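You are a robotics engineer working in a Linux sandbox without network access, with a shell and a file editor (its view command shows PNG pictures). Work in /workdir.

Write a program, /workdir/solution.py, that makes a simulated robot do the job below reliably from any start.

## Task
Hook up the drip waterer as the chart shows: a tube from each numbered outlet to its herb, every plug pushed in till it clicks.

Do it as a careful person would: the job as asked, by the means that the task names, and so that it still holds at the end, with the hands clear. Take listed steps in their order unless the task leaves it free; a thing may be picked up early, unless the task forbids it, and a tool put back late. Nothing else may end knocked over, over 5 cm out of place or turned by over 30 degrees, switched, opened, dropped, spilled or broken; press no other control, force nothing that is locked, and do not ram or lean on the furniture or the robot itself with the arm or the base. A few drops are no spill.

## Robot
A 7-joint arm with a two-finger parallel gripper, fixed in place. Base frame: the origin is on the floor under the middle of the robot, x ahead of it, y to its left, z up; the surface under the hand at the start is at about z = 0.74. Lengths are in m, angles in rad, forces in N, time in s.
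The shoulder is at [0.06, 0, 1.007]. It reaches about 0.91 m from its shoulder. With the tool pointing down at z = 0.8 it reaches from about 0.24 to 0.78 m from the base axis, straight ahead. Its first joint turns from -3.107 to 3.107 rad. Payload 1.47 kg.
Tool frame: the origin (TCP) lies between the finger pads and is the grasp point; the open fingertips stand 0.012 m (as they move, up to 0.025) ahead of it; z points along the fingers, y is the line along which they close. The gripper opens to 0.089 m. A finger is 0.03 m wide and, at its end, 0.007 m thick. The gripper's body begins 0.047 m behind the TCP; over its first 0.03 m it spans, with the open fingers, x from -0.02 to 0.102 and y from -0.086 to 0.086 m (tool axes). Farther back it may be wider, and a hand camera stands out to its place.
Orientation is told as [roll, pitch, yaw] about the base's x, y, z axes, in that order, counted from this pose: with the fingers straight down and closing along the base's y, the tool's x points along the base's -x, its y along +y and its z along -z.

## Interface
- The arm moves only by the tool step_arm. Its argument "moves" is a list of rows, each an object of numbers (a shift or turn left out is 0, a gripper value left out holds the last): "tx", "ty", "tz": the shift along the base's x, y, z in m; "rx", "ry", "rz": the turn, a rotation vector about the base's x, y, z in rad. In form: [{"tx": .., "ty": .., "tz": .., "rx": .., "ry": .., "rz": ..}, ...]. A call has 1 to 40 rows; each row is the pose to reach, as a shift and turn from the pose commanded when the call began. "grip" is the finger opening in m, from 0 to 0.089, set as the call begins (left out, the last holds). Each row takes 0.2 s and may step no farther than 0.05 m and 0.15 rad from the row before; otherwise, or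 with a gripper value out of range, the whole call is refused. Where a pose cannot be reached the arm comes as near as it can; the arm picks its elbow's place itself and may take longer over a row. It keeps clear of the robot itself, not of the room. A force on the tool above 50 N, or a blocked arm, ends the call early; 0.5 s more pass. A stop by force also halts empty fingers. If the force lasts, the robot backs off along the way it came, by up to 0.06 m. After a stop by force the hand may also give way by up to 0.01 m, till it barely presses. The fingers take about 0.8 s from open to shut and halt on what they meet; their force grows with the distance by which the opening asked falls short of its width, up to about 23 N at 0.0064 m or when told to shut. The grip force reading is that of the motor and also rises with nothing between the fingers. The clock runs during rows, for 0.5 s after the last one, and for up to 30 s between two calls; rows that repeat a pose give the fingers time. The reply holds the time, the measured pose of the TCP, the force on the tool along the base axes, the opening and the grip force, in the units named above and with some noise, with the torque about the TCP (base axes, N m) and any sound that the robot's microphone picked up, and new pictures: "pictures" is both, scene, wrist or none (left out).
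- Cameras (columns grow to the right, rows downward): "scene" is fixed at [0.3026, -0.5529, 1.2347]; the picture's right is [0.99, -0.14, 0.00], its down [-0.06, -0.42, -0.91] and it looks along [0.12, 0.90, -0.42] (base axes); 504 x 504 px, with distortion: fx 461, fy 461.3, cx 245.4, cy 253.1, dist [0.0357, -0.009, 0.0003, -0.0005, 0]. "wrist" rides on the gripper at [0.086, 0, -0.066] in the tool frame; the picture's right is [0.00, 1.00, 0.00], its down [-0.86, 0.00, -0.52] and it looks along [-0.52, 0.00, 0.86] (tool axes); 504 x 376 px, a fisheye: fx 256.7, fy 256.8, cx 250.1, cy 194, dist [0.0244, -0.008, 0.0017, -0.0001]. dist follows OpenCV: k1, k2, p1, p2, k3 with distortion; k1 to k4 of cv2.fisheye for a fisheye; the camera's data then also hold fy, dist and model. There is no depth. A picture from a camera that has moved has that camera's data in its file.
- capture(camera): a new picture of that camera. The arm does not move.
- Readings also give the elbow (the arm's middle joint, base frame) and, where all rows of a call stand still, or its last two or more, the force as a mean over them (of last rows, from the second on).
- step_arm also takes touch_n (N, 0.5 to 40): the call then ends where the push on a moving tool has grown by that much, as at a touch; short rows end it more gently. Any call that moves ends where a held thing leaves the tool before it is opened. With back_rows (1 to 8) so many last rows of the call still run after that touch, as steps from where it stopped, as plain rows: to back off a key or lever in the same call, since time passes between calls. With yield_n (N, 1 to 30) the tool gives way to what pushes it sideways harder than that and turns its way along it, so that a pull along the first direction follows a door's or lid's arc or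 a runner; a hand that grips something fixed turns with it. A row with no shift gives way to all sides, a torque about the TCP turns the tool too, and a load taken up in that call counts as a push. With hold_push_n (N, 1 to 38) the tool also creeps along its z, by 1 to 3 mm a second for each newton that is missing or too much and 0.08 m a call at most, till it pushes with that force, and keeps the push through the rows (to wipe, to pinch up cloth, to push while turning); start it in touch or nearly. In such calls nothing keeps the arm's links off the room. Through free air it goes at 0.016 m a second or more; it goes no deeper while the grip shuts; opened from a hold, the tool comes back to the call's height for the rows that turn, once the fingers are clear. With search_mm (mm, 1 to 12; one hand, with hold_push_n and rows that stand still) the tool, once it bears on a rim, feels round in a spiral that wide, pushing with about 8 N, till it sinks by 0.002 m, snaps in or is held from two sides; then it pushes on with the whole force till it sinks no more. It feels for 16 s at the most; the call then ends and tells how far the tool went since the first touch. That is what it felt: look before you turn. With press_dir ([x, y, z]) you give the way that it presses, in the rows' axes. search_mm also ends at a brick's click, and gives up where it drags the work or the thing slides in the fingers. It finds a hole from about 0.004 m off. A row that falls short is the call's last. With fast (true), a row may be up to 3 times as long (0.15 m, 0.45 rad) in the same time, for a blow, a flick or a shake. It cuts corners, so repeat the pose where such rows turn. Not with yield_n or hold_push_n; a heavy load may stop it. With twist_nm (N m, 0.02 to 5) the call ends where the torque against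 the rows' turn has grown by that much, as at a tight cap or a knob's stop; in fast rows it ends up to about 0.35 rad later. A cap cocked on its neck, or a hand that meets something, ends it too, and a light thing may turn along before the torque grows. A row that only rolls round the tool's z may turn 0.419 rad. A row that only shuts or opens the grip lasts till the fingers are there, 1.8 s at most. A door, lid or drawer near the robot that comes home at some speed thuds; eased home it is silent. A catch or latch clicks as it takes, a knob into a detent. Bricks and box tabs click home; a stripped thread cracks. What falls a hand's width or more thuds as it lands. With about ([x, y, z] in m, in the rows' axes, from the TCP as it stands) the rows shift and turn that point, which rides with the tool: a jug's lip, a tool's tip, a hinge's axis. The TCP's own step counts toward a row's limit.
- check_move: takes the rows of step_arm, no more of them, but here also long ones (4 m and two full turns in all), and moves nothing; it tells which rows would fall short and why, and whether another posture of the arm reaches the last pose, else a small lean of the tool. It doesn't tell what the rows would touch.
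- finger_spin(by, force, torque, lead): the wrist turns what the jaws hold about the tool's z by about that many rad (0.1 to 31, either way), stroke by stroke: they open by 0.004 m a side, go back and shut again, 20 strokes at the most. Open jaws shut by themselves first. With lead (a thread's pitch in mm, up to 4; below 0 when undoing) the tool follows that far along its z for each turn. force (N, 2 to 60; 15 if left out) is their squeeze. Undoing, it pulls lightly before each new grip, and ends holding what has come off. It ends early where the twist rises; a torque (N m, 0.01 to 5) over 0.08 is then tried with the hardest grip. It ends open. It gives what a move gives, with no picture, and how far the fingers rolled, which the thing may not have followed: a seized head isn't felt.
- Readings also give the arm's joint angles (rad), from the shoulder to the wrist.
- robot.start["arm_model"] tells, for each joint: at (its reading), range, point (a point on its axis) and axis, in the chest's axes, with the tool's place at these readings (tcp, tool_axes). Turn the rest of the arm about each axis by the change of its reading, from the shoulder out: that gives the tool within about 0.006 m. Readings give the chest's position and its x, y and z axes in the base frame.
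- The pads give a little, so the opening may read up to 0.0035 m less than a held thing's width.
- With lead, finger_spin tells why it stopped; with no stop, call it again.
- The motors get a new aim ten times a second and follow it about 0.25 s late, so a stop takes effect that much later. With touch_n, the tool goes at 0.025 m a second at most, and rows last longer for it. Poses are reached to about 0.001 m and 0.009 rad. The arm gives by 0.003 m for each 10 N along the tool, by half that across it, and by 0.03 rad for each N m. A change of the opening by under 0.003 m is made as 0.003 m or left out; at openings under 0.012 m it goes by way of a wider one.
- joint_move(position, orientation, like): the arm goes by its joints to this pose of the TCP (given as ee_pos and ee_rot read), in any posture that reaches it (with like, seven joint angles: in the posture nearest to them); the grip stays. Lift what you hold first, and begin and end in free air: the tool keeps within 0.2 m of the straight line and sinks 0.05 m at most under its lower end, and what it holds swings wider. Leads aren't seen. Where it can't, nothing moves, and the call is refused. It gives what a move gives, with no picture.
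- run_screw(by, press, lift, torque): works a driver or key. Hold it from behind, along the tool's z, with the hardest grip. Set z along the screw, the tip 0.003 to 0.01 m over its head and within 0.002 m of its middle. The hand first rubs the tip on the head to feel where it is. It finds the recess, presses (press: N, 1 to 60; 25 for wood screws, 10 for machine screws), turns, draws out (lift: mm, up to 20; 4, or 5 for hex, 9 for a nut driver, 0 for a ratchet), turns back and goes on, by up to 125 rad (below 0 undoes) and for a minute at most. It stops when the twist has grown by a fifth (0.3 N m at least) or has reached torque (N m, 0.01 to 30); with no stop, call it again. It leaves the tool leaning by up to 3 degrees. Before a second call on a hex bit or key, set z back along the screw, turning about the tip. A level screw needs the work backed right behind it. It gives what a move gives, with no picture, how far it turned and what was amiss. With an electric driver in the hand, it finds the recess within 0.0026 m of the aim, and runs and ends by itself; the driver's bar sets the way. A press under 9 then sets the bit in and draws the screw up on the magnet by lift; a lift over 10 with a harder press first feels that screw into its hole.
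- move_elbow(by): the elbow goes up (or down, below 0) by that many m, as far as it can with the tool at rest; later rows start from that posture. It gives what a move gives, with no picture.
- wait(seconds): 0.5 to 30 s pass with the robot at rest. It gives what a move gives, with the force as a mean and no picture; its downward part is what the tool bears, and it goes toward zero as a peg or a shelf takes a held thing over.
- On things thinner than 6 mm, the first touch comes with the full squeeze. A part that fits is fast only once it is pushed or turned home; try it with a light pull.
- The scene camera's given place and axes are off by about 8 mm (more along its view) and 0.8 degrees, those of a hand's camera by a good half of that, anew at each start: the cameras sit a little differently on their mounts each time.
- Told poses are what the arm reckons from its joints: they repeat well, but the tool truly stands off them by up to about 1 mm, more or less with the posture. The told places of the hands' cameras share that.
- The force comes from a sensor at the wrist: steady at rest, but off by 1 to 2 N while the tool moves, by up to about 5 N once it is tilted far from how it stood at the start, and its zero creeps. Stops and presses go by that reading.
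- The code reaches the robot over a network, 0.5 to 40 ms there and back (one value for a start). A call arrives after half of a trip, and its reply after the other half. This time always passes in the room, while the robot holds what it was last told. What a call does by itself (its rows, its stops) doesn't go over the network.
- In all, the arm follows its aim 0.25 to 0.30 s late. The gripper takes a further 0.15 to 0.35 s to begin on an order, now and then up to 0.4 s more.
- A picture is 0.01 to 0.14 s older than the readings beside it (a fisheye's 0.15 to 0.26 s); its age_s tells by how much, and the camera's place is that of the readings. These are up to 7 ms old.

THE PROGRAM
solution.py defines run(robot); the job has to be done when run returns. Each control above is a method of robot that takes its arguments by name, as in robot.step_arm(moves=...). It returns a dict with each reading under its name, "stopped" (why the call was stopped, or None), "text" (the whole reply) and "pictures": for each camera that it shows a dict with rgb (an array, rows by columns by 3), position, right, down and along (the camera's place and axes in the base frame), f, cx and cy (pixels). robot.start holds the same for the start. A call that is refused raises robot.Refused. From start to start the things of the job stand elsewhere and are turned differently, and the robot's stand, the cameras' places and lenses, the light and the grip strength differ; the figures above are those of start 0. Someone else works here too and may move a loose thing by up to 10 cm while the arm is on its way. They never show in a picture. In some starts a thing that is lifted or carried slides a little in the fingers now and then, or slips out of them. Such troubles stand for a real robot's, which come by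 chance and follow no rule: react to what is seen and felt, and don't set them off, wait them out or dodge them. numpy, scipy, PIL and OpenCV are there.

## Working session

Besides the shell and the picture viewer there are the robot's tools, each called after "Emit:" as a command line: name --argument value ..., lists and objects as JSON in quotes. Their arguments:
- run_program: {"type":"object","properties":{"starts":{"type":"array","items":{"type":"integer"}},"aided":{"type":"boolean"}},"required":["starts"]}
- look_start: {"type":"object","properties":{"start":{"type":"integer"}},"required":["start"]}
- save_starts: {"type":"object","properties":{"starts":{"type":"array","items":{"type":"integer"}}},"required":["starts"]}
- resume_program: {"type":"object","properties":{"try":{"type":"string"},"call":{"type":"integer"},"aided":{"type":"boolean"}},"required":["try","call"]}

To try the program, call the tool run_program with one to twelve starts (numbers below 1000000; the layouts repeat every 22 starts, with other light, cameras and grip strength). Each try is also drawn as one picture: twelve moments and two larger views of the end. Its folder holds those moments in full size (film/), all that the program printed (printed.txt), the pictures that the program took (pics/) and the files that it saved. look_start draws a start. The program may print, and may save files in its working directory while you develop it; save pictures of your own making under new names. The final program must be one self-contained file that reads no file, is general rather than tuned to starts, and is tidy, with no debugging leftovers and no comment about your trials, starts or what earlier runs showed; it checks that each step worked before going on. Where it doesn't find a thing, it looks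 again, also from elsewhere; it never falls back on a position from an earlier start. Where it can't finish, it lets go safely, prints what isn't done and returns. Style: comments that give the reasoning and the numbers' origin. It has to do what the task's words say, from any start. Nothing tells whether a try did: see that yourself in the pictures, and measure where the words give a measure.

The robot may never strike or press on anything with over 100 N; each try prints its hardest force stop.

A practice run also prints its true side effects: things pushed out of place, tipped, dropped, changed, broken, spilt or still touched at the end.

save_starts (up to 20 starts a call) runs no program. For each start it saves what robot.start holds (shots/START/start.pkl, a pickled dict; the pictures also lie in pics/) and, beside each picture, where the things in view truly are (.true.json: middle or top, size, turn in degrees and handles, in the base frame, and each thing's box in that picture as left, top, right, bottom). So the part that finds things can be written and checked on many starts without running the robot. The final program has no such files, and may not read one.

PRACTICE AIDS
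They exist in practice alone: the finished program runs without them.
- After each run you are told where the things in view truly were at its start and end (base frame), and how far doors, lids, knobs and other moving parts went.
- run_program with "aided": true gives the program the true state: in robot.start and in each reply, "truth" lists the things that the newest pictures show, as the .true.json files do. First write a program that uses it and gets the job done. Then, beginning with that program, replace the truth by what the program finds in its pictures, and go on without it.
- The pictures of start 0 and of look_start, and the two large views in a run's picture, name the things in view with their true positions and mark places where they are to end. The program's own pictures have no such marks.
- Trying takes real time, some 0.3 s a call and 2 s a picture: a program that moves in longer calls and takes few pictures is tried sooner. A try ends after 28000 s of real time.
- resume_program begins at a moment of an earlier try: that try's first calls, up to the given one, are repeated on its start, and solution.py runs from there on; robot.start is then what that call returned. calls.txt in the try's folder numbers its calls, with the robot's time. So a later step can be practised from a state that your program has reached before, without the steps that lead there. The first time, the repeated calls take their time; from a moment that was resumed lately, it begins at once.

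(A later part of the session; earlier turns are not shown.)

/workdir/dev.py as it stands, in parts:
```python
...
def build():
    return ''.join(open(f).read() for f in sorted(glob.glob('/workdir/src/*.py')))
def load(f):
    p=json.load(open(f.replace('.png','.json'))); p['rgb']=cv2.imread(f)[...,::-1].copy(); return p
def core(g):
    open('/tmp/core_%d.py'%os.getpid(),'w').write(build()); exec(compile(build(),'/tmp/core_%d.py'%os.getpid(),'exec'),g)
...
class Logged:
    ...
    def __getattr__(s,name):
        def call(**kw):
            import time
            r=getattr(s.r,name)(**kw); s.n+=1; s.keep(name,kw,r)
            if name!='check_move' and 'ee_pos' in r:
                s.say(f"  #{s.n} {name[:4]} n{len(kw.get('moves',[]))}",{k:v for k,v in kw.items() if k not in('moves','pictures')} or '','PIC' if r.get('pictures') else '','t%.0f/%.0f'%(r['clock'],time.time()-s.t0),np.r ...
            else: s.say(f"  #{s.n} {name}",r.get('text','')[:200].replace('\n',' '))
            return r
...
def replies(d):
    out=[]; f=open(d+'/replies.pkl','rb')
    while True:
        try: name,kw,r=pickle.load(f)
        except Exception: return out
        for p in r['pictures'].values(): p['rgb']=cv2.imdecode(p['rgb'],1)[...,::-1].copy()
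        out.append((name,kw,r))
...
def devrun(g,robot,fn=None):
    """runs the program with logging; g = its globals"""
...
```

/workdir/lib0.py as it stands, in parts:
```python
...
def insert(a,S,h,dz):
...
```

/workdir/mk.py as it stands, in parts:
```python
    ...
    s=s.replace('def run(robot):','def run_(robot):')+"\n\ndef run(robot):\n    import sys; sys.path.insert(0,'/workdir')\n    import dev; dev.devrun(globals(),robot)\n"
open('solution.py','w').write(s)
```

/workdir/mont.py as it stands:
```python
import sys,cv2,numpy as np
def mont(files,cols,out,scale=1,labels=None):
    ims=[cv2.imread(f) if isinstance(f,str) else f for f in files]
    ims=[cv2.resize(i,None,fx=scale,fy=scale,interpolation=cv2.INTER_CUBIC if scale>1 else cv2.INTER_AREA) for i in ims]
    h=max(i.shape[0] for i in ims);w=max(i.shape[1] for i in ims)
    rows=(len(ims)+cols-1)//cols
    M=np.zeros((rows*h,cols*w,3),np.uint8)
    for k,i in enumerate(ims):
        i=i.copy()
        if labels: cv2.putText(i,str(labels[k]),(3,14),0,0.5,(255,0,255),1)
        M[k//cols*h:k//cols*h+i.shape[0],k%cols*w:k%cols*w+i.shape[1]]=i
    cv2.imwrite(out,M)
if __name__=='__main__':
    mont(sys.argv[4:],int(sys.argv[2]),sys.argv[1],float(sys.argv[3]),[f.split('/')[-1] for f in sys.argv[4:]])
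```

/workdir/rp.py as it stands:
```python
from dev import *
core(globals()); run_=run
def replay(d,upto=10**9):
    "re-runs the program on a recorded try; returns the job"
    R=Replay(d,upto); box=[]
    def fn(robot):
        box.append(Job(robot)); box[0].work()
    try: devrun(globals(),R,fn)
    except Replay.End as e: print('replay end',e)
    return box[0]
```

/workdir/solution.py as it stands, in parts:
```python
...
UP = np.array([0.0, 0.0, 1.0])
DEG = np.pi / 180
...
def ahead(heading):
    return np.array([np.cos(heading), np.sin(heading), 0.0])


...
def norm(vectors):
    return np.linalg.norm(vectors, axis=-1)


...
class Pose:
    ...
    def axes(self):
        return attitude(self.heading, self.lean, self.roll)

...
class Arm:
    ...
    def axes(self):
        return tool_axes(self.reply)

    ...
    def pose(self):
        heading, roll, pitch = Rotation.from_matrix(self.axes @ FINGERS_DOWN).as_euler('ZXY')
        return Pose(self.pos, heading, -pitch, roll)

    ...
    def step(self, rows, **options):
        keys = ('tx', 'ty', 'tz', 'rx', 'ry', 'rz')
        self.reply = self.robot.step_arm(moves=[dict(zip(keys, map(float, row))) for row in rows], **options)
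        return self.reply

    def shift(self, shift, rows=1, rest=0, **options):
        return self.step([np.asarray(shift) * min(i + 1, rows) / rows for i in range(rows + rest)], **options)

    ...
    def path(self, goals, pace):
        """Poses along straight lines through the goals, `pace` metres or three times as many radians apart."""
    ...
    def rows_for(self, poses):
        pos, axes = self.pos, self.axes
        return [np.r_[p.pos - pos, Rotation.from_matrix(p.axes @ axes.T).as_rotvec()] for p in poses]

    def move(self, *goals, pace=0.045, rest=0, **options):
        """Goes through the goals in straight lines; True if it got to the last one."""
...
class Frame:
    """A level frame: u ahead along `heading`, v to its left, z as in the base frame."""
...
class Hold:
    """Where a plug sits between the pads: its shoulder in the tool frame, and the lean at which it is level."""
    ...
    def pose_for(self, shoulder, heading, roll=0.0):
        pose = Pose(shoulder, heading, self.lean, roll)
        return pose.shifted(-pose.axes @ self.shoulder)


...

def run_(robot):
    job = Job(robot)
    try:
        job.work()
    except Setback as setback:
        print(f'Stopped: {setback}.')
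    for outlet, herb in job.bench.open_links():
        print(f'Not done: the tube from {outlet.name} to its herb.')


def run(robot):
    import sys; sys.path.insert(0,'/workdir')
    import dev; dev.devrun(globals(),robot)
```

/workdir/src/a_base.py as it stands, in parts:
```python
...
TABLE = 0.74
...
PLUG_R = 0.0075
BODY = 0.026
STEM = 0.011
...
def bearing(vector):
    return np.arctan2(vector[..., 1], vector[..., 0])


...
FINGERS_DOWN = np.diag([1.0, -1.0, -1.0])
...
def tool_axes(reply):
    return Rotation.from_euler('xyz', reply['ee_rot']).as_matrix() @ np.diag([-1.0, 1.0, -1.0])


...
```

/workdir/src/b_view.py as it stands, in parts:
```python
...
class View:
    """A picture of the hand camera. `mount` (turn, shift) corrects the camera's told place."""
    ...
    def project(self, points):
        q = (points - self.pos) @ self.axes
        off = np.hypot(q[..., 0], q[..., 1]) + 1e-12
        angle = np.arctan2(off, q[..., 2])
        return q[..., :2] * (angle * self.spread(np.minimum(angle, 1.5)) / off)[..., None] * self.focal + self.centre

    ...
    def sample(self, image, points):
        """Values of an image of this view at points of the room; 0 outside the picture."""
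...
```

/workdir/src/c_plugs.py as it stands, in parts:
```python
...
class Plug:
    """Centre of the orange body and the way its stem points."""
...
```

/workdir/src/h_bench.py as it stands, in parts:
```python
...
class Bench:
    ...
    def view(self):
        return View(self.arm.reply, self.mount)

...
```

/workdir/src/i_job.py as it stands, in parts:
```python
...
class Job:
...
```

```bash
cd /workdir && grep -B2 "^enter \[-0.01[345]" runs/021_start*/log.txt | cut -c1-250; cat > t1.py <<'E'
from rp import *
import pickle
out={}
class Stop(BaseException): pass
for N in (20,44,76):
    def ph(self,hold,socket):
        if self.arm.robot.n==N:
            out[N]=dict(sh=hold.shoulder,lean=hold.lean,mouth=socket.mouth,h=socket.heading,clock=self.arm.reply['clock'],mount=self.bench.mount)
        return orig(self,hold,socket)
    if N==20: orig=Job.push_home
    Job.push_home=ph
    replay('runs/021_start22',N)
pickle.dump(out,open('v/holds.pkl','wb')); print(out)
E
python t1.py | tail -3
```

```text
runs/021_start22/log.txt-cube 0.27 [0.0019 0.0003 0.    ]
runs/021_start22/log.txt-  #383 step n8 {'touch_n': 6}  t1010/2036 [0.4389, 0.1703, 0.8207] F [0.8, 1.1, -3.8] o 0.0144 j [2.6, -1.1, -1.6, 2.4, -1.8, 2.0, 1.7]  stopped in row 4: the force on the tool changed by as much as was asked; the commanded p
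runs/021_start22/log.txt:enter [-0.0152  0.0001 -0.0003] [-0.3 -0.1  0.2] None
--
runs/021_start22/log.txt-cube 0.27 [0.     0.0004 0.    ]
runs/021_start22/log.txt-  #567 step n7 {'touch_n': 6}  t1530/3433 [0.4499, 0.1676, 0.8224] F [0.4, 1.2, -3.7] o 0.0148 j [-1.5, -0.2, 2.1, 2.5, -1.0, 0.6, 1.5]  stopped in row 5: the force on the tool changed by as much as was asked; the commanded p
runs/021_start22/log.txt:enter [-0.0139  0.0003 -0.0002] [-0.4 -0.2 -0.2] None
--
runs/021_start41/log.txt-cube 0.48 [ 0.0003 -0.0007  0.    ]
runs/021_start41/log.txt-  #20 step n8 {'touch_n': 6}  t71/107 [0.1679, -0.411, 0.8227] F [0.2, 0.1, -0.2] o 0.0148 j [-2.1, -0.0, 0.7, 2.6, -1.1, 0.2, 1.4]  stopped in row 5: the force on the tool changed by as much as was asked; the commanded pose 
runs/021_start41/log.txt:enter [-0.0148  0.0006 -0.0006] [-0.3  0.   0.2] None
--
runs/021_start41/log.txt-cube 0.43 [ 0.0001 -0.0002  0.    ]
runs/021_start41/log.txt-  #43 step n7 {'touch_n': 6}  t141/265 [0.1673, -0.4113, 0.8244] F [-1.3, -0.9, 1.0] o 0.0148 j [-2.5, -0.0, 1.1, 2.7, -0.9, 0.2, 1.2]  stopped in row 4: the force on the tool changed by as much as was asked; the commanded po
runs/021_start41/log.txt:enter [-0.0149  0.0001 -0.0005] [ 0.7 -1.5  0.9] None
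cube 0.51 [0.0001 0.0007 0.    ]
replay end 77
{20: {'sh': array([0.0166, 0.    , 0.0282]), 'lean': np.float64(0.31400719734231364), 'mouth': array([0.4806, 0.1513, 0.8017]), 'h': np.float64(-0.12164574005180008), 'clock': 70.3, 'mount': array([ 0.0017,  0.0045,  0.0128, -0.001 ,  0.    , -0.0003])}, 44: {'sh': array([0.0123, 0.    , 0.034 ]), 'lean': np.float64(0.5550035828106695), 'mouth': array([0.4682, 0.5558, 0.8017]), 'h': np.float64(0.06840122294313804), 'clock': 137.7, 'mount': array([ 0.0017,  0.0045,  0.0128, -0.001 ,  0.    , -0.0003])}, 76: {'sh': array([ 0.016 , -0.    ,  0.0294]), 'lean': np.float64(0.3968683140375664), 'mouth': array([0.4682, 0.556 , 0.8017]), 'h': np.float64(0.07227973239201432), 'clock': 230.8, 'mount': array([ 0.0017,  0.0045,  0.0128, -0.001 ,  0.    , -0.0003])}}
```

```bash
cd /workdir && cat > t2.py <<'E'
from dev import build
s=build().replace('def run(robot):','def run_(robot):')+'''
def exp(robot):
    import pickle
    H=min(pickle.load(open('/workdir/v/holds.pkl','rb')).values(),key=lambda h:abs(h['clock']-robot.start['clock']))
    arm=Arm(robot); hold=Hold.__new__(Hold); hold.shoulder,hold.lean=H['sh'],H['lean']; F=Frame(H['mouth'],H['h']); way=ahead(H['h']); roll=arm.pose.roll
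    def sh(): return arm.pos+arm.axes@hold.shoulder
    def tr():
        for t in arm.reply.get('truth') or []:
            if t['name']=='tube plug' and norm(np.array(t['centre'])-sh())<.04: return t['centre'],t['tilt'],t['yaw'],t['foot_top_z'],'mine',(sh()-way*.013).round(4)
    arm.shift([0,0,0],rest=1,pictures='both'); print(tr(), arm.pose.lean/DEG-hold.lean/DEG); tare=arm.force
    for dz in (.002,.003,.004,.005,.001,0,-.001,-.002):
        p=lambda d:hold.pose_for(H['mouth']+way*d+UP*dz,H['h'],roll)
        arm.move(p(-.014),pace=.003,rest=1)
        arm.move(p(-.007),pace=.0015,rest=2)
        print(dz,(F.axes@(sh()-H['mouth'])*1000).round(1),(F.axes@(arm.force-tare)).round(1),arm.opening)
        arm.shift(-way*.008,rows=2)
    arm.shift([0,0,0],rest=1,pictures='both'); print(tr())
def run(robot):
    import sys; sys.path.insert(0,'/workdir')
    import dev; dev.devrun(globals(),robot,exp)
'''
open('solution.py','w').write(s)
E
python t2.py
```

```text
(no output)
```

Emit:
resume_program --try "021_start22" --call 20 --aided true

```text
start 22: the program ran to its end; ended at 106 s after 26 calls; force stops 0; side effects: drip tube b is still touched; picture: runs/022_start22/film.png
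truly, at the start (base frame, m): drip tube middle [0.283, 0.233, 0.743]; tube plug middle [0.245, 0.529, 0.747], turned 9.0 degrees; tube plug middle [0.302, -0.064, 0.747], turned -176.0 degrees; drip tube middle [0.259, 0.435, 0.745]; tube plug middle [0.278, 0.731, 0.747], turned 3.0 degrees; tube plug middle [0.237, 0.138, 0.747], turned -180.0 degrees; drip tube middle [0.327, 0.364, 0.743]; tube plug middle [0.343, 0.662, 0.747], turned -3.0 degrees; tube plug middle [0.312, 0.066, 0.747], turned 177.0 degrees; drip tube middle [0.374, 0.219, 0.743]; tube plug middle [0.357, 0.517, 0.747], turned 3.0 degrees; tube plug middle [0.391, -0.079, 0.747], turned -176.0 degrees; drip tube middle [0.405, 0.284, 0.743]; tube plug middle [0.394, 0.582, 0.747], turned 2.0 degrees; tube plug middle [0.415, -0.015, 0.747], turned -177.0 degrees; long herb box middle [0.542, 0.033, 0.826], turned -97.0 degrees
truly, at the end (base frame, m): drip tube middle [0.283, 0.233, 0.743]; tube plug middle [0.245, 0.529, 0.747], turned 9.0 degrees; tube plug middle [0.302, -0.064, 0.747], turned -176.0 degrees; drip tube middle [0.259, 0.435, 0.745]; tube plug middle [0.278, 0.731, 0.747], turned 3.0 degrees; tube plug middle [0.237, 0.138, 0.747], turned -180.0 degrees; drip tube middle [0.327, 0.364, 0.743]; tube plug middle [0.343, 0.662, 0.747], turned -3.0 degrees; tube plug middle [0.312, 0.066, 0.747], turned 177.0 degrees; drip tube middle [0.374, 0.219, 0.743]; tube plug middle [0.357, 0.517, 0.748], turned 3.0 degrees; tube plug middle [0.391, -0.079, 0.747], turned -177.0 degrees; drip tube middle [0.355, 0.35, 0.755]; tube plug middle [0.417, 0.624, 0.748], turned -15.0 degrees; tube plug middle [0.456, 0.155, 0.8], turned 104.0 degrees; long herb box middle [0.543, 0.032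, 0.826], turned -97.0 degrees
([0.456, 0.154, 0.801], 90, 81.0, [0.793, 0.808], 'mine', array([0.4525, 0.1543, 0.8011])) -0.1722246014938449
0.002 [-9.7 -0.1  1.9] [-5.1 -0.2 -0.8] 0.0148
0.003 [-11.2  -0.5   1.5] [-6.3 -0.5  0.9] 0.0148
0.004 [-10.3  -0.2   3.4] [-5.4 -0.8  1.1] 0.0148
0.005 [-11.3  -0.6   4.1] [-8.1 -1.1  1.9] 0.0148
0.001 [-9.8  0.3  0.1] [-5.7  0.1  1.4] 0.0144
0 [-9.3  0.5  0.2] [-6.5 -1.3  3.2] 0.0144
-0.001 [-9.8  0.1 -0.9] [-5.6 -0.6  3.4] 0.0144
-0.002 [-10.1   0.3  -1.9] [-6.5  0.   3.2] 0.0144
([0.456, 0.155, 0.8], 95, 104.0, [0.789, 0.811], 'mine', array([0.4529, 0.1555, 0.7997]))
```

```bash
cd /workdir && ls runs/022_start22/pics; python - <<'E'
import cv2,glob
from mont import mont
fs=sorted(glob.glob('runs/022_start22/pics/*wrist.png'))
ims=[cv2.convertScaleAbs(cv2.imread(f)[110:270,170:330],alpha=1.8) for f in fs]
mont(ims,3,'v/a.png',3.5,fs)
E
cat runs/022_start22/log.txt | cut -c1-200 | head -12
```

```text
029_wrist.json
029_wrist.png
030_scene.json
030_scene.png
030_wrist.json
030_wrist.png
060_scene.json
060_scene.png
060_wrist.json
060_wrist.png
  #1 step n2  PIC t71/2 [0.4412, 0.1556, 0.8229] F [-0.2, 0.7, -1.1] o 0.0148 j [1.3, -0.1, -0.9, 2.6, -0.6, 0.3, 1.1]  
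  #2 step n2   t72/5 [0.4426, 0.1561, 0.8251] F [-0.5, 0.2, -1.1] o 0.0148 j [1.3, -0.1, -0.9, 2.6, -0.6, 0.3, 1.1]  
  #3 step n7   t74/8 [0.4468, 0.1554, 0.8254] F [-5.4, 1.1, -1.9] o 0.0148 j [1.3, -0.0, -0.9, 2.6, -0.6, 0.3, 1.0]  
  #4 step n2   t75/10 [0.4456, 0.1556, 0.8271] F [6.2, -1.9, -2.3] o 0.0148 j [1.3, -0.1, -0.9, 2.6, -0.7, 0.3, 1.1]  
  #5 step n4   t76/14 [0.439, 0.1566, 0.8255] F [0.3, 0.6, -1.1] o 0.0148 j [1.3, -0.1, -0.9, 2.6, -0.7, 0.3, 1.1]  
  #6 step n10   t79/20 [0.4454, 0.1549, 0.8253] F [-6.5, 0.9, -0.1] o 0.0148 j [1.3, -0.1, -0.9, 2.6, -0.6, 0.3, 1.0]  
  #7 step n2   t80/22 [0.4412, 0.1559, 0.8263] F [0.2, 0.4, -1.4] o 0.0148 j [1.3, -0.1, -0.9, 2.6, -0.6, 0.3, 1.1]  
  #8 step n3   t81/24 [0.4418, 0.1559, 0.8271] F [0.4, 0.3, -1.4] o 0.0148 j [1.2, -0.1, -0.9, 2.6, -0.7, 0.3, 1.1]  
  #9 step n8   t83/29 [0.4463, 0.1554, 0.827] F [-5.6, 0.6, 0.0] o 0.0148 j [1.3, -0.1, -0.9, 2.6, -0.6, 0.3, 1.0]  
  #10 step n2   t84/31 [0.4458, 0.1556, 0.8276] F [7.4, -0.2, -3.7] o 0.0148 j [1.2, -0.1, -0.9, 2.6, -0.6, 0.3, 1.1]  
  #11 step n3   t86/34 [0.4384, 0.1566, 0.8282] F [0.2, 0.6, -1.4] o 0.0148 j [1.2, -0.1, -0.9, 2.6, -0.7, 0.4, 1.1]  
  #12 step n10   t88/39 [0.4453, 0.155, 0.8278] F [-8.7, 0.4, 1.0] o 0.0148 j [1.3, -0.1, -0.9, 2.6, -0.6, 0.3, 1.0]  
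```

View /workdir/v/a.png

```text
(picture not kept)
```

```bash
cd /workdir; cat runs/022_start22/log.txt | cut -c1-100 | tail -15; python - <<'E'
from dev import *
core(globals())
H=pickle.load(open('v/holds.pkl','rb'))[20]
R=replies('runs/022_start22'); F=Frame(H['mouth'],H['h'])
for n,(name,kw,r) in enumerate(R):
    ax=tool_axes(r); sh=np.array(r['ee_pos'])+ax@H['sh']
    hd,ro,pi=Rotation.from_matrix(ax@FINGERS_DOWN).as_euler('ZXY')
    print(n,(F.axes@(sh-H['mouth'])*1000).round(1),(F.axes@r['wrist_force']).round(1),(F.axes@r['moment']).round(2),np.round([hd/DEG,ro/DEG,-pi/DEG],1))
E
```

```text
  #12 step n10   t88/39 [0.4453, 0.155, 0.8278] F [-8.7, 0.4, 1.0] o 0.0148 j [1.3, -0.1, -0.9, 2.6,
  #13 step n2   t89/41 [0.445, 0.1549, 0.8281] F [6.2, 0.5, -4.9] o 0.0144 j [1.2, -0.1, -0.9, 2.6, 
  #14 step n3   t90/44 [0.4393, 0.157, 0.8251] F [0.3, 0.4, -1.1] o 0.0144 j [1.2, -0.1, -0.9, 2.6, 
  #15 step n9   t92/49 [0.4467, 0.1556, 0.8236] F [-5.2, 1.6, 0.5] o 0.0144 j [1.2, -0.0, -0.9, 2.6,
  #16 step n2   t94/51 [0.4414, 0.1557, 0.8236] F [0.3, 0.5, -1.5] o 0.0144 j [1.2, -0.1, -0.9, 2.6,
  #17 step n2   t94/52 [0.4415, 0.1558, 0.8236] F [0.2, 0.5, -1.5] o 0.0144 j [1.2, -0.1, -0.9, 2.6,
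  #18 step n8   t97/57 [0.4473, 0.1559, 0.8237] F [-6.6, -0.1, 2.0] o 0.0144 j [1.2, -0.0, -0.9, 2.6
  #19 step n2   t98/58 [0.4418, 0.1573, 0.8235] F [0.1, 0.3, -1.3] o 0.0144 j [1.2, -0.1, -0.9, 2.6,
  #20 step n2   t98/60 [0.4429, 0.155, 0.8225] F [0.1, 0.6, -1.1] o 0.0144 j [1.2, -0.1, -0.9, 2.6, 
  #21 step n7   t100/64 [0.4467, 0.1556, 0.8226] F [-5.8, 0.5, 2.3] o 0.0144 j [1.2, -0.0, -0.9, 2.6
  #22 step n2   t101/66 [0.4417, 0.1565, 0.8225] F [0.2, 0.5, -1.3] o 0.0144 j [1.2, -0.1, -0.9, 2.6
  #23 step n2   t102/68 [0.4424, 0.1551, 0.8215] F [0.3, 0.6, -0.9] o 0.0144 j [1.2, -0.0, -0.9, 2.6
  #24 step n7   t104/72 [0.4465, 0.1558, 0.8216] F [-6.7, 1.4, 2.0] o 0.0144 j [1.2, -0.0, -0.9, 2.6
  #25 step n2   t105/74 [0.4416, 0.1568, 0.8214] F [0.4, 0.4, -1.1] o 0.0144 j [1.2, -0.0, -0.8, 2.6
  #26 step n2  PIC t106/76 [0.4415, 0.1569, 0.8214] F [0.0, 0.3, -1.3] o 0.0144 j [1.2, -0.0, -0.8, 
0 [-15.3  -0.5  -0.6] [-0.3  0.5 -1.2] [-0.09 -0.1  -0.02] [-7.   0.2 17.8]
1 [-15.3  -0.5  -0.6] [-0.3  0.7 -1.1] [-0.12 -0.1  -0.03] [-7.   0.2 17.8]
2 [-13.9   0.2   1.6] [-0.5  0.1 -1.1] [-0.1  -0.06 -0.05] [-7.   0.2 17.8]
3 [-9.7 -0.1  1.9] [-5.5  0.4 -1.9] [-0.14  0.05 -0.05] [-7.   0.  17.7]
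4 [-10.6  -0.1   4. ] [ 6.4 -1.1 -2.3] [-0.1  -0.23 -0.07] [-7.4  0.2 18.6]
5 [-17.6   0.3   1.9] [ 0.2  0.6 -1.1] [-0.11 -0.03 -0.03] [-6.7 -0.1 17.6]
6 [-11.2  -0.5   1.5] [-6.6  0.1 -0.1] [-0.12  0.1  -0.06] [-6.7  0.2 17.2]
7 [-15.3  -0.1   2.8] [ 0.1  0.4 -1.4] [-0.06 -0.05 -0.02] [-6.9  0.4 17.7]
8 [-14.5  -0.    3.8] [ 0.4  0.3 -1.4] [-0.08 -0.03 -0.03] [-6.8  0.3 18.2]
9 [-10.3  -0.2   3.4] [-5.6 -0.1  0. ] [-0.12  0.07 -0.06] [-7.2  0.1 17.6]
10 [-10.5  -0.    4.3] [ 7.4  0.7 -3.7] [-0.07 -0.15 -0.02] [-7.4  0.4 18.3]
11 [-18.2   0.1   4.7] [ 0.1  0.6 -1.4] [-0.1  -0.05 -0.03] [-6.9 -0.1 17.8]
12 [-11.3  -0.6   4.1] [-8.7 -0.7  1. ] [-0.12  0.08 -0.07] [-6.7 -0.2 17.4]
13 [-11.3  -0.7   4.7] [ 6.1  1.2 -4.9] [-0.1  -0.07 -0.02] [-7.   0.2 18.1]
14 [-17.3   0.8   1.6] [ 0.2  0.4 -1.1] [-0.09 -0.03 -0.03] [-6.8  0.1 17.9]
15 [-9.8  0.3  0.1] [-5.4  1.   0.5] [-0.06  0.03  0.  ] [-6.6  0.1 17.7]
16 [-15.   -0.3   0.2] [ 0.2  0.5 -1.5] [-0.09 -0.05 -0.03] [-6.9  0.1 17.9]
17 [-14.9  -0.2   0.2] [ 0.1  0.5 -1.5] [-0.09 -0.06 -0.03] [-6.9  0.1 17.9]
18 [-9.3  0.5  0.2] [-6.5 -0.9  2. ] [-0.13  0.   -0.09] [-6.8 -0.1 17.7]
19 [-14.8   1.3   0.1] [ 0.1  0.3 -1.3] [-0.06 -0.07 -0.02] [-6.9  0.1 18. ]
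20 [-13.4  -0.8  -0.9] [ 0.   0.6 -1.1] [-0.1  -0.05 -0.04] [-6.9  0.2 18. ]
21 [-9.8  0.1 -0.9] [-5.8 -0.2  2.3] [-0.14  0.03 -0.07] [-7.   0.  17.8]
22 [-14.8   0.5  -0.9] [ 0.1  0.5 -1.3] [-0.09 -0.05 -0.03] [-6.9  0.2 18. ]
23 [-13.9  -0.8  -1.9] [ 0.2  0.6 -0.9] [-0.12 -0.01 -0.04] [-6.9  0.1 18. ]
24 [-10.1   0.3  -1.9] [-6.8  0.6  2. ] [-0.13  0.02 -0.04] [-7.2  0.4 17.7]
25 [-15.    0.7  -2. ] [ 0.3  0.4 -1.1] [-0.09 -0.02 -0.03] [-7.4  0.5 17.9]
26 [-15.1   0.8  -2. ] [-0.   0.3 -1.3] [-0.07 -0.08 -0.02] [-7.4  0.5 17.9]
```

```bash
cd /workdir && cat > t2.py <<'E'
from dev import build
import sys
s=build().replace('def run(robot):','def run_(robot):')+'''
def exp(robot):
    import pickle
    H=min(pickle.load(open('/workdir/v/holds.pkl','rb')).values(),key=lambda h:abs(h['clock']-robot.start['clock']))
    arm=Arm(robot); hold=Hold.__new__(Hold); hold.shoulder,hold.lean=H['sh'],H['lean']; F=Frame(H['mouth'],H['h']); way=ahead(H['h']); roll=arm.pose.roll
    def sh(): return arm.pos+arm.axes@hold.shoulder
    def tr():
        for t in arm.reply.get('truth') or []:
            if t['name']=='tube plug' and norm(np.array(t['centre'])-sh())<.04: return t['centre'],t['tilt'],t['foot_top_z'],'mine',(sh()-way*.013).round(4)
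    arm.shift([0,0,0],rest=1,pictures='wrist'); print(tr()); tare=arm.force
    def tw(d0,d1,dz):
        T=[.5,1,.5,0,-.5,-1,-.5,0,.5,1,.5,0,0,0]; D=np.minimum(np.arange(1,15)/8,1)
        arm.step(arm.rows_for([hold.pose_for(H['mouth']+way*(d0+(d1-d0)*d)+UP*dz,H['h'],roll+.22*t) for t,d in zip(T,D)]),pictures='wrist')
    for dz in %s:
        p=lambda d:hold.pose_for(H['mouth']+way*d+UP*dz,H['h'],roll)
        arm.move(p(-.015),pace=.003,rest=1)
        tw(-.0135,-.0055,dz)
        print(dz,(F.axes@(sh()-H['mouth'])*1000).round(1),(F.axes@(arm.force-tare)).round(1),arm.opening,tr()[1])
        tw(-.0075,-.016,dz)
    arm.shift([0,0,0],rest=1,pictures='wrist'); print(tr())
def run(robot):
    import sys; sys.path.insert(0,'/workdir')
    import dev; dev.devrun(globals(),robot,exp)
'''%sys.argv[1]
open('solution.py','w').write(s)
E
python t2.py "(.001,.003,-.001,.005,-.003,.007,-.005)"
```

```text
(no output)
```

Emit:
resume_program --try "021_start22" --call 20 --aided true

```text
start 22: the program ran to its end; ended at 132 s after 23 calls; force stops 0; side effects: drip tube b is still touched; picture: runs/023_start22/film.png
truly, at the start (base frame, m): drip tube middle [0.283, 0.233, 0.743]; tube plug middle [0.245, 0.529, 0.747], turned 9.0 degrees; tube plug middle [0.302, -0.064, 0.747], turned -176.0 degrees; drip tube middle [0.259, 0.435, 0.745]; tube plug middle [0.278, 0.731, 0.747], turned 3.0 degrees; tube plug middle [0.237, 0.138, 0.747], turned -180.0 degrees; drip tube middle [0.327, 0.364, 0.743]; tube plug middle [0.343, 0.662, 0.747], turned -3.0 degrees; tube plug middle [0.312, 0.066, 0.747], turned 177.0 degrees; drip tube middle [0.374, 0.219, 0.743]; tube plug middle [0.357, 0.517, 0.747], turned 3.0 degrees; tube plug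 middle [0.391, -0.079, 0.747], turned -176.0 degrees; drip tube middle [0.405, 0.284, 0.743]; tube plug middle [0.394, 0.582, 0.747], turned 2.0 degrees; tube plug middle [0.415, -0.015, 0.747], turned -177.0 degrees; long herb box middle [0.542, 0.033, 0.826], turned -97.0 degrees
truly, at the end (base frame, m): drip tube middle [0.283, 0.233, 0.743]; tube plug middle [0.245, 0.529, 0.747], turned 9.0 degrees; tube plug middle [0.302, -0.064, 0.747], turned -176.0 degrees; drip tube middle [0.259, 0.435, 0.745]; tube plug middle [0.278, 0.731, 0.747], turned 3.0 degrees; tube plug middle [0.237, 0.138, 0.747], turned -180.0 degrees; drip tube middle [0.327, 0.364, 0.743]; tube plug middle [0.343, 0.662, 0.747], turned -3.0 degrees; tube plug middle [0.312, 0.066, 0.747], turned 177.0 degrees; drip tube middle [0.374, 0.219, 0.743]; tube plug middle [0.357, 0.517, 0.748], turned 8.0 degrees; tube plug middle [0.391, -0.08, 0.748], turned -177.0 degrees; drip tube middle [0.355, 0.356, 0.77]; tube plug middle [0.416, 0.63, 0.748], turned -16.0 degrees; tube plug middle [0.451, 0.155, 0.787], turned -34.0 degrees; long herb box middle [0.542, 0.033, 0.826], turned -97.0 degrees
([0.456, 0.154, 0.801], 90, [0.793, 0.808], 'mine', array([0.4525, 0.1543, 0.8011]))
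0.001 [-8.1  0.2  0.3] [-5.9  0.3 -0.4] 0.0148 92
0.003 [-8.5  0.6  2. ] [-5.4 -1.4  0. ] 0.0148 90
-0.001 [-9.9 -0.2 -2. ] [-7.5 -0.3  0.8] 0.0144 98
0.005 [-7.7  0.4  3.7] [-3.4 -0.2 -0.1] 0.0148 88
-0.003 [-5.2  0.2 -2.8] [ 0.1 -0.1 -0.1] 0.0144 73
0.007 [-5.6 -0.2  6.2] [-3.4  0.2 -0.7] 0.0144 59
-0.005 [-5.7  0.2 -4.7] [ 0.1 -0.3 -0. ] 0.0144 57
([0.451, 0.155, 0.787], 57, [0.766, 0.808], 'mine', array([0.4521, 0.1543, 0.7969]))
```

Emit:
resume_program --try "021_start22" --call 44 --aided true

```text
start 22: the program ran to its end; ended at 196 s after 23 calls; force stops 0; side effects: drip tube a is still touched; picture: runs/024_start22/film.png
truly, at the start (base frame, m): drip tube middle [0.283, 0.233, 0.743]; tube plug middle [0.245, 0.529, 0.747], turned 9.0 degrees; tube plug middle [0.302, -0.064, 0.747], turned -176.0 degrees; drip tube middle [0.259, 0.435, 0.745]; tube plug middle [0.278, 0.731, 0.747], turned 3.0 degrees; tube plug middle [0.237, 0.138, 0.747], turned -180.0 degrees; drip tube middle [0.327, 0.364, 0.743]; tube plug middle [0.343, 0.662, 0.747], turned -3.0 degrees; tube plug middle [0.312, 0.066, 0.747], turned 177.0 degrees; drip tube middle [0.374, 0.219, 0.743]; tube plug middle [0.357, 0.517, 0.747], turned 3.0 degrees; tube plug middle [0.391, -0.079, 0.747], turned -176.0 degrees; drip tube middle [0.405, 0.284, 0.743]; tube plug middle [0.394, 0.582, 0.747], turned 2.0 degrees; tube plug middle [0.415, -0.015, 0.747], turned -177.0 degrees; long herb box middle [0.542, 0.033, 0.826], turned -97.0 degrees
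truly, at the end (base frame, m): drip tube middle [0.283, 0.233, 0.743]; tube plug middle [0.245, 0.529, 0.748], turned 8.0 degrees; tube plug middle [0.302, -0.064, 0.747], turned -176.0 degrees; drip tube middle [0.261, 0.386, 0.762]; tube plug middle [0.439, 0.554, 0.79], turned -140.0 degrees; tube plug middle [0.239, 0.111, 0.748], turned -171.0 degrees; drip tube middle [0.327, 0.364, 0.743]; tube plug middle [0.343, 0.662, 0.747], turned -3.0 degrees; tube plug middle [0.312, 0.066, 0.747], turned 177.0 degrees; drip tube middle [0.374, 0.219, 0.743]; tube plug middle [0.357, 0.517, 0.748], turned 12.0 degrees; tube plug middle [0.391, -0.079, 0.748], turned -177.0 degrees; drip tube middle [0.348, 0.351, 0.747]; tube plug middle [0.424, 0.629, 0.748], turned 162.0 degrees; tube plug middle [0.412, 0.09, 0.748], turned 31.0 degrees; short herb box middle [0.541, 0.624, 0.826], turned -86.0 degrees
([0.44, 0.553, 0.801], 90, [0.792, 0.81], 'mine', array([0.4389, 0.5528, 0.8021]))
0.001 [-7.1  0.5  0.2] [-2.6 -0.4 -0.7] 0.0144 91
0.003 [-7.2  0.6  2.2] [-3.  -0.4 -0.9] 0.0144 88
-0.001 [-13.2   2.9  -3.1] [-9.1 -0.7 -0.6] 0.0144 84
0.005 [-6.4  0.4  3.6] [-2.1 -0.1 -1.1] 0.0144 86
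-0.003 [-5.3  0.7 -2.8] [ 0.1 -0.3 -0.3] 0.0144 72
0.007 [-9.   1.   5.6] [-3.6 -0.3 -0.3] 0.0144 71
-0.005 [-5.7  0.2 -4.2] [ 0.4 -0.1 -0.2] 0.0144 69
([0.439, 0.554, 0.79], 70, [0.774, 0.807], 'mine', array([0.4397, 0.5536, 0.7963]))
```

```bash
cd /workdir && cat > t3.py <<'E'
from dev import *
core(globals())
out=[]
for d in ('runs/021_start22','runs/021_start41'):
    f=open(d+'/replies.pkl','rb'); n=-1
    while True:
        try: name,kw,r=pickle.load(f)
        except Exception: break
        n+=1
        if 'wrist' in r['pictures'] and r['opening']<.02 and r['opening']>.012:
            p=r['pictures']['wrist']; p['rgb']=cv2.imdecode(p['rgb'],1)[...,::-1].copy(); out.append((d[-2:],n,'grip' in kw,r))
pickle.dump(out,open('v/inhand.pkl','wb'))
print(len(out))
sel=[o for o in out if o[0]=='22'][:24]+[o for o in out if o[0]=='41'][:24]
mont([cv2.convertScaleAbs(o[3]['pictures']['wrist']['rgb'][165:300,215:290,::-1],alpha=1.5) for o in sel],12,'v/a.png',1.8,['%s %d%s'%(o[0],o[1],'g'*o[2]) for o in sel])
E
python t3.py
```

```text
95
```

View /workdir/v/a.png

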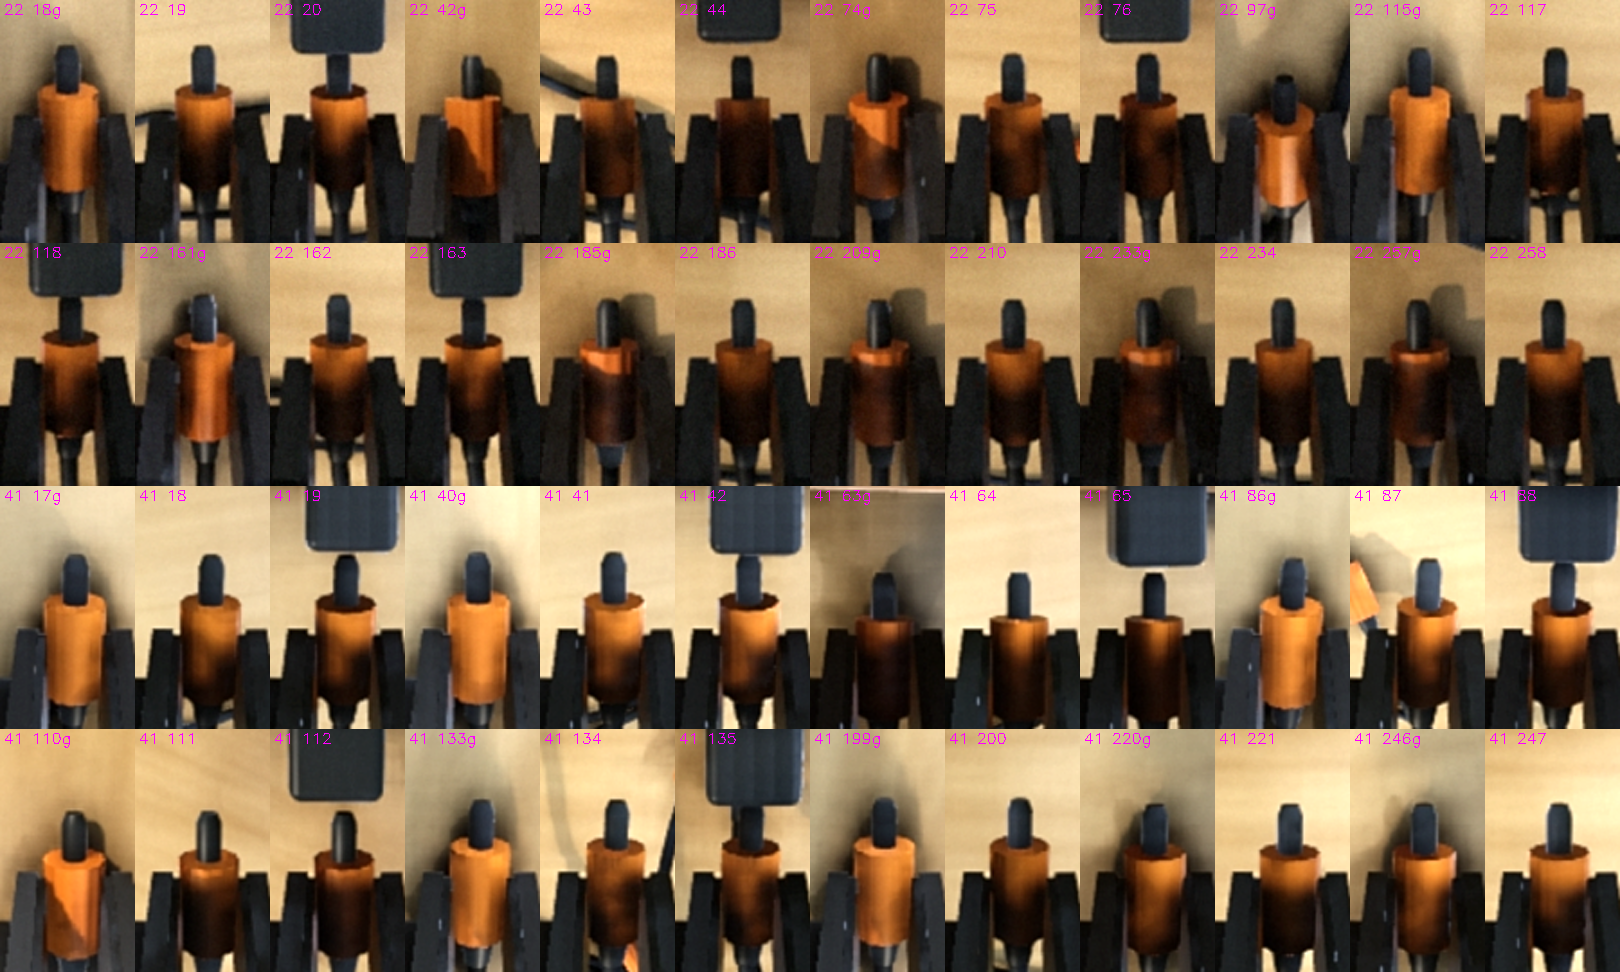

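```bash
cd /workdir && python - <<'E'
from dev import *
out=pickle.load(open('v/inhand.pkl','rb'))
sel=[o for o in out if (o[0],o[1]) in (('22',19),('22',43),('41',111),('41',64))]
mont([cv2.convertScaleAbs(o[3]['pictures']['wrist']['rgb'][180:310,222:285,::-1],alpha=1.4) for o in sel],4,'v/a.png',6.2,['%s %d%s'%(o[0],o[1],'g'*o[2]) for o in sel])
E
cat > t1.py <<'E'
from rp import *
out={}
orig=Job.carry
for d in ('22','41'):
    def c(self,plug,hold,socket):
        out[d,self.arm.robot.n]=dict(sh=hold.shoulder,lean=hold.lean,mount=self.bench.mount,z=plug.centre[2],pitch=plug.pitch,plean=self.arm.pose.lean)
        return orig(self,plug,hold,socket)
    Job.carry=c
    replay('runs/021_start'+d,300)
pickle.dump(out,open('v/holds2.pkl','wb'))
E
time python t1.py | tail -1
```

```text
replay end 301
real	4m15.287s
user	4m38.338s
sys	0m20.437s
```

View /workdir/v/a.png

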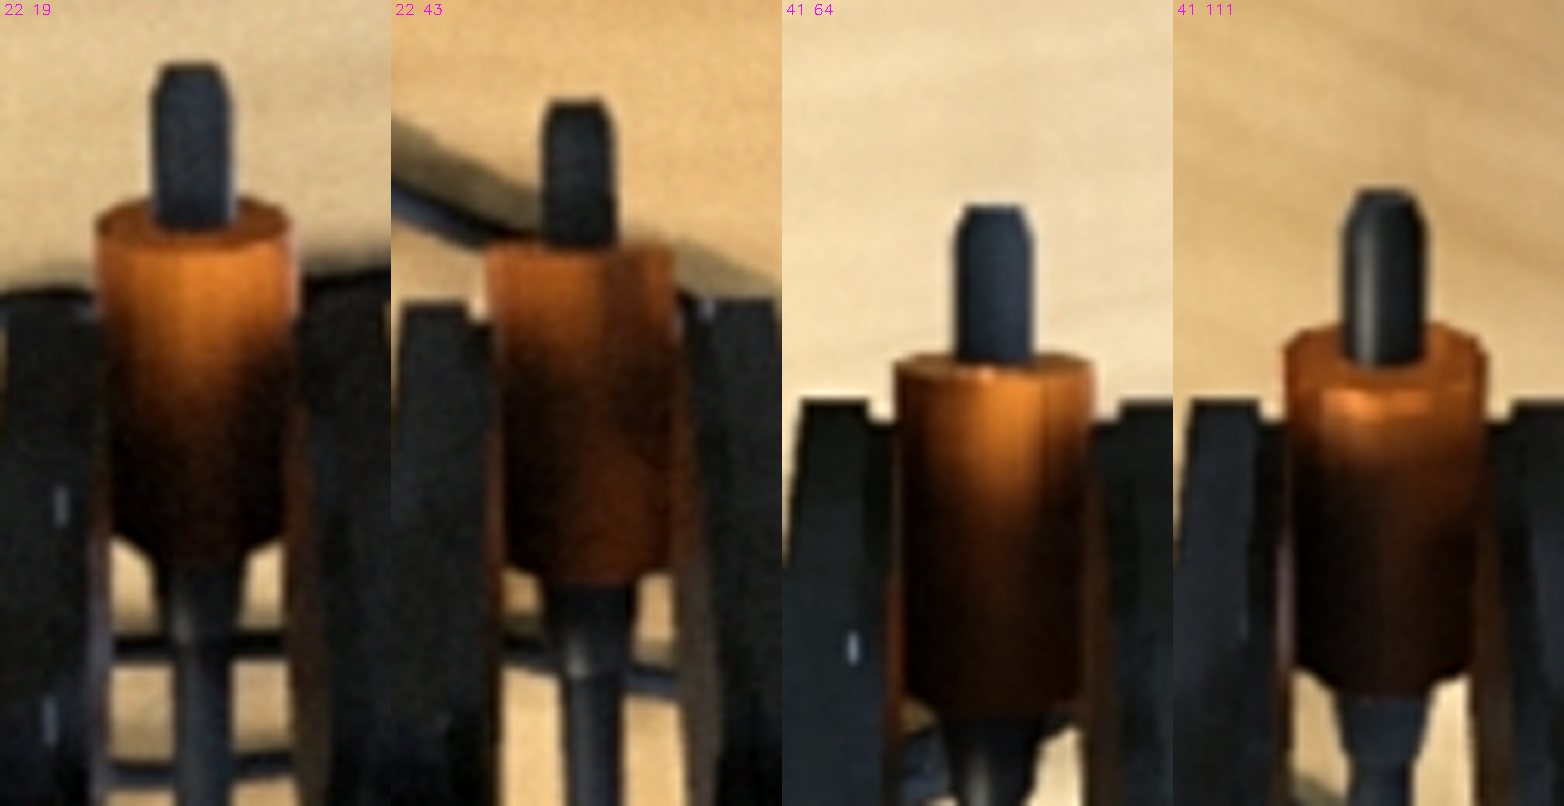

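```bash
cd /workdir && cat > t4.py <<'E'
from dev import *
core(globals())
np.set_printoptions(precision=2,suppress=True,linewidth=200)
def outline(plug, eye):
    axis=plug.axis; side=np.cross(axis,eye-plug.centre); side/=norm(side); top=np.cross(side,axis)
    pts,out=[],[]
    for s,r,ys in ((BODY/2+STEM,0.002,(0,0.0006,0.0012)),(BODY/2,PLUG_R,(0.0043,0.005,0.0057,0.0064)),(-BODY/2,PLUG_R,(0.0055,0.006,0.0065))):
        c=plug.centre+s*axis; far=-np.tanh(50*(eye-c)@axis*np.sign(s)/norm(eye-c))
        for y in np.r_[ys,np.negative(ys)]:
            pts.append(c+y*side+far*np.sqrt(r*r-y*y)*top); out.append(np.sign(s)*axis)
    for s,r in ((0.016,.003),(.018,.003),(.020,.003),(0.012,PLUG_R),(.0112,PLUG_R),(.0104,PLUG_R)):
        for k in (-1,1): pts.append(plug.centre+s*axis+k*r*side); out.append(k*side)
    return np.array(pts),np.array(out)
def fit(view,sh,lean,PRI=1):
    ax=view.tool_axes
    def plug_at(x):
        a=ax@[np.cos(lean+x[3]),0,np.sin(lean+x[3])]
        return Plug(view.tool_pos+ax@sh+view.axes@x[:3]-a*BODY/2,bearing(a),np.arcsin(a[2]))
    img=cv2.GaussianBlur((view.rgb/view.wood).min(-1).astype(np.float32),(0,0),.7)
    x=np.zeros(4)
    for reach in (.004,.002,.001):
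        pts,out=outline(plug_at(x),view.pos)
        t=np.arange(-reach,reach+1e-6,.0001)
        P=pts[:,None]+t[:,None]*out[:,None]
        a,b=view.sample(img,P+.0004*out[:,None]),view.sample(img,P-.0004*out[:,None])
        st=a-b
        w=np.maximum(st-.6*st.max(1,keepdims=True),0)+1e-9
        k=st.argmax(1); w*=np.abs(t-t[k][:,None])<.0007
        off=(w*t).sum(1)/w.sum(1); q=np.clip(st.max(1)/.3,0,1)
        E=view.project(pts+off[:,None]*out); N=view.project(pts+.001*out)-view.project(pts); N/=norm(N)[:,None]
        def mis(x): return np.r_[((view.project(outline(plug_at(x),view.pos)[0])-E)*N).sum(1)*q/.3,PRI*x[:3]/.004,PRI*x[3]/.15]
        r=least_squares(mis,x,loss='soft_l1',x_scale=[.001]*3+[.03]); x=r.x
    return x,r.fun[:-4]*.3,q,plug_at(x)
if __name__=='__main__':
  H=pickle.load(open('v/holds2.pkl','rb')); h=None; R=[]
  for d,n,g,r in pickle.load(open('v/inhand.pkl','rb')):
    if g: h=H.get((d,n)); continue
    if not h: continue
    v=View(r,h['mount']); x,res,q,p=fit(v,h['sh'],h['lean'],.3); R.append(res)
    mine=v.tool_pos+v.tool_axes@h['sh']; F=Frame(mine,p.heading)
    print(d,n,'lean %.0f z %.1f'%(h['plean']/DEG,(h['z']-TABLE)*1e3),'shift',F.axes@(p.shoulder-mine)*1e3,'pitch vs table %.1f (told %.1f)'%((h['plean']-h['lean']-x[3])/DEG,h['pitch']/DEG),'rms %.2f'%np.sqrt((res**2).mean()),q.mean().round(2))
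  print(np.median(R,0))
E
python t4.py
```

```text
22 19 lean 18 z 8.0 shift [ 1.72  0.09 -7.02] pitch vs table -13.7 (told 0.0) rms 0.36 1.0
22 20 lean 18 z 8.0 shift [ 1.    0.19 -4.79] pitch vs table 4.1 (told 0.0) rms 0.35 0.86
22 43 lean 32 z 8.1 shift [ 1.2   0.07 -2.26] pitch vs table -3.4 (told 0.0) rms 0.44 0.81
22 44 lean 32 z 8.1 shift [ 0.85  0.05 -3.56] pitch vs table -4.8 (told 0.0) rms 0.29 0.91
22 75 lean 18 z 7.5 shift [ 0.43  0.09 -4.34] pitch vs table -14.0 (told -4.7) rms 0.35 0.97
22 76 lean 18 z 7.5 shift [ 0.35  0.05 -5.79] pitch vs table -14.9 (told -4.7) rms 0.25 0.99
22 117 lean 18 z 7.8 shift [4.76 0.06 8.5 ] pitch vs table -3.7 (told 0.0) rms 0.94 0.91
22 118 lean 18 z 7.8 shift [ 0.1  -0.68 -5.82] pitch vs table -1.1 (told 0.0) rms 0.43 0.84
22 162 lean 18 z 8.1 shift [3.37 0.23 7.33] pitch vs table -5.2 (told 0.0) rms 0.77 0.93
22 163 lean 18 z 8.1 shift [ 0.09 -0.12 -2.93] pitch vs table 4.2 (told 0.0) rms 0.16 0.81
22 186 lean 18 z 7.6 shift [-0.15  0.09 -4.41] pitch vs table -15.9 (told -7.2) rms 0.33 1.0
22 210 lean 18 z 8.6 shift [ 0.52 -0.21 -4.94] pitch vs table -15.8 (told -7.8) rms 0.40 1.0
22 234 lean 18 z 8.1 shift [ 0.14  0.23 -4.54] pitch vs table -19.6 (told -8.3) rms 0.40 1.0
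22 258 lean 18 z 8.2 shift [-0.21 -0.04 -4.87] pitch vs table -16.4 (told -6.6) rms 0.39 1.0
22 280 lean 18 z 6.7 shift [ 0.2   0.09 -3.92] pitch vs table -15.4 (told -7.6) rms 0.35 1.0
41 18 lean 18 z 6.4 shift [ 3.22  0.07 -3.26] pitch vs table -15.5 (told -9.0) rms 0.42 0.95
41 19 lean 18 z 6.4 shift [ 3.18 -0.3  -4.02] pitch vs table -13.0 (told -9.0) rms 0.39 0.98
41 41 lean 18 z 5.1 shift [ 3.16  0.27 -3.63] pitch vs table -16.5 (told -6.4) rms 0.33 0.91
41 42 lean 18 z 5.1 shift [ 2.36  0.11 -2.17] pitch vs table -2.9 (told -6.4) rms 0.37 0.85
41 64 lean 25 z 10.4 shift [0.04 0.36 0.66] pitch vs table -11.9 (told -4.9) rms 0.41 0.91
41 65 lean 25 z 10.4 shift [-0.46 -1.01 -5.32] pitch vs table -15.2 (told -4.9) rms 0.28 0.99
41 87 lean 18 z 4.1 shift [ 1.12 -0.72 -4.28] pitch vs table -11.6 (told 4.6) rms 0.52 0.88
41 88 lean 18 z 4.1 shift [ 0.63 -0.56 -2.19] pitch vs table 1.8 (told 4.6) rms 0.39 0.83
41 111 lean 18 z 7.5 shift [-0.31 -0.03 -7.29] pitch vs table -15.9 (told -4.3) rms 0.48 1.0
41 112 lean 18 z 7.5 shift [-0.54 -0.36 -6.74] pitch vs table -16.4 (told -4.3) rms 0.46 1.0
41 134 lean 18 z 7.6 shift [ 2.38 -0.42 -5.13] pitch vs table -13.0 (told 0.0) rms 0.37 0.87
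41 135 lean 18 z 7.6 shift [ 1.34 -0.42 -4.11] pitch vs table 4.3 (told 0.0) rms 0.35 0.69
41 200 lean 18 z 7.8 shift [ 1.64 -0.15 -8.49] pitch vs table -16.0 (told 0.0) rms 0.42 0.99
41 221 lean 18 z 7.4 shift [ 0.6  -0.07 -4.52] pitch vs table -17.9 (told -7.3) rms 0.38 0.99
41 247 lean 18 z 8.0 shift [ 1.74 -0.14 -4.98] pitch vs table -17.9 (told -8.3) rms 0.34 0.99
41 273 lean 18 z 4.6 shift [-0.11 -0.08 -2.18] pitch vs table -18.8 (told -8.5) rms 0.37 0.99
[-0.06 -0.04  0.08 -0.06 -0.03  0.04 -0.2  -0.06  0.29  0.66 -0.29 -0.13  0.04  0.5   0.   -0.04 -0.26  0.24  0.32  0.04 -0.17 -0.31 -0.19 -0.32 -0.2  -0.38  0.05  0.26 -0.17 -0.19 -0.17 -0.01]
```

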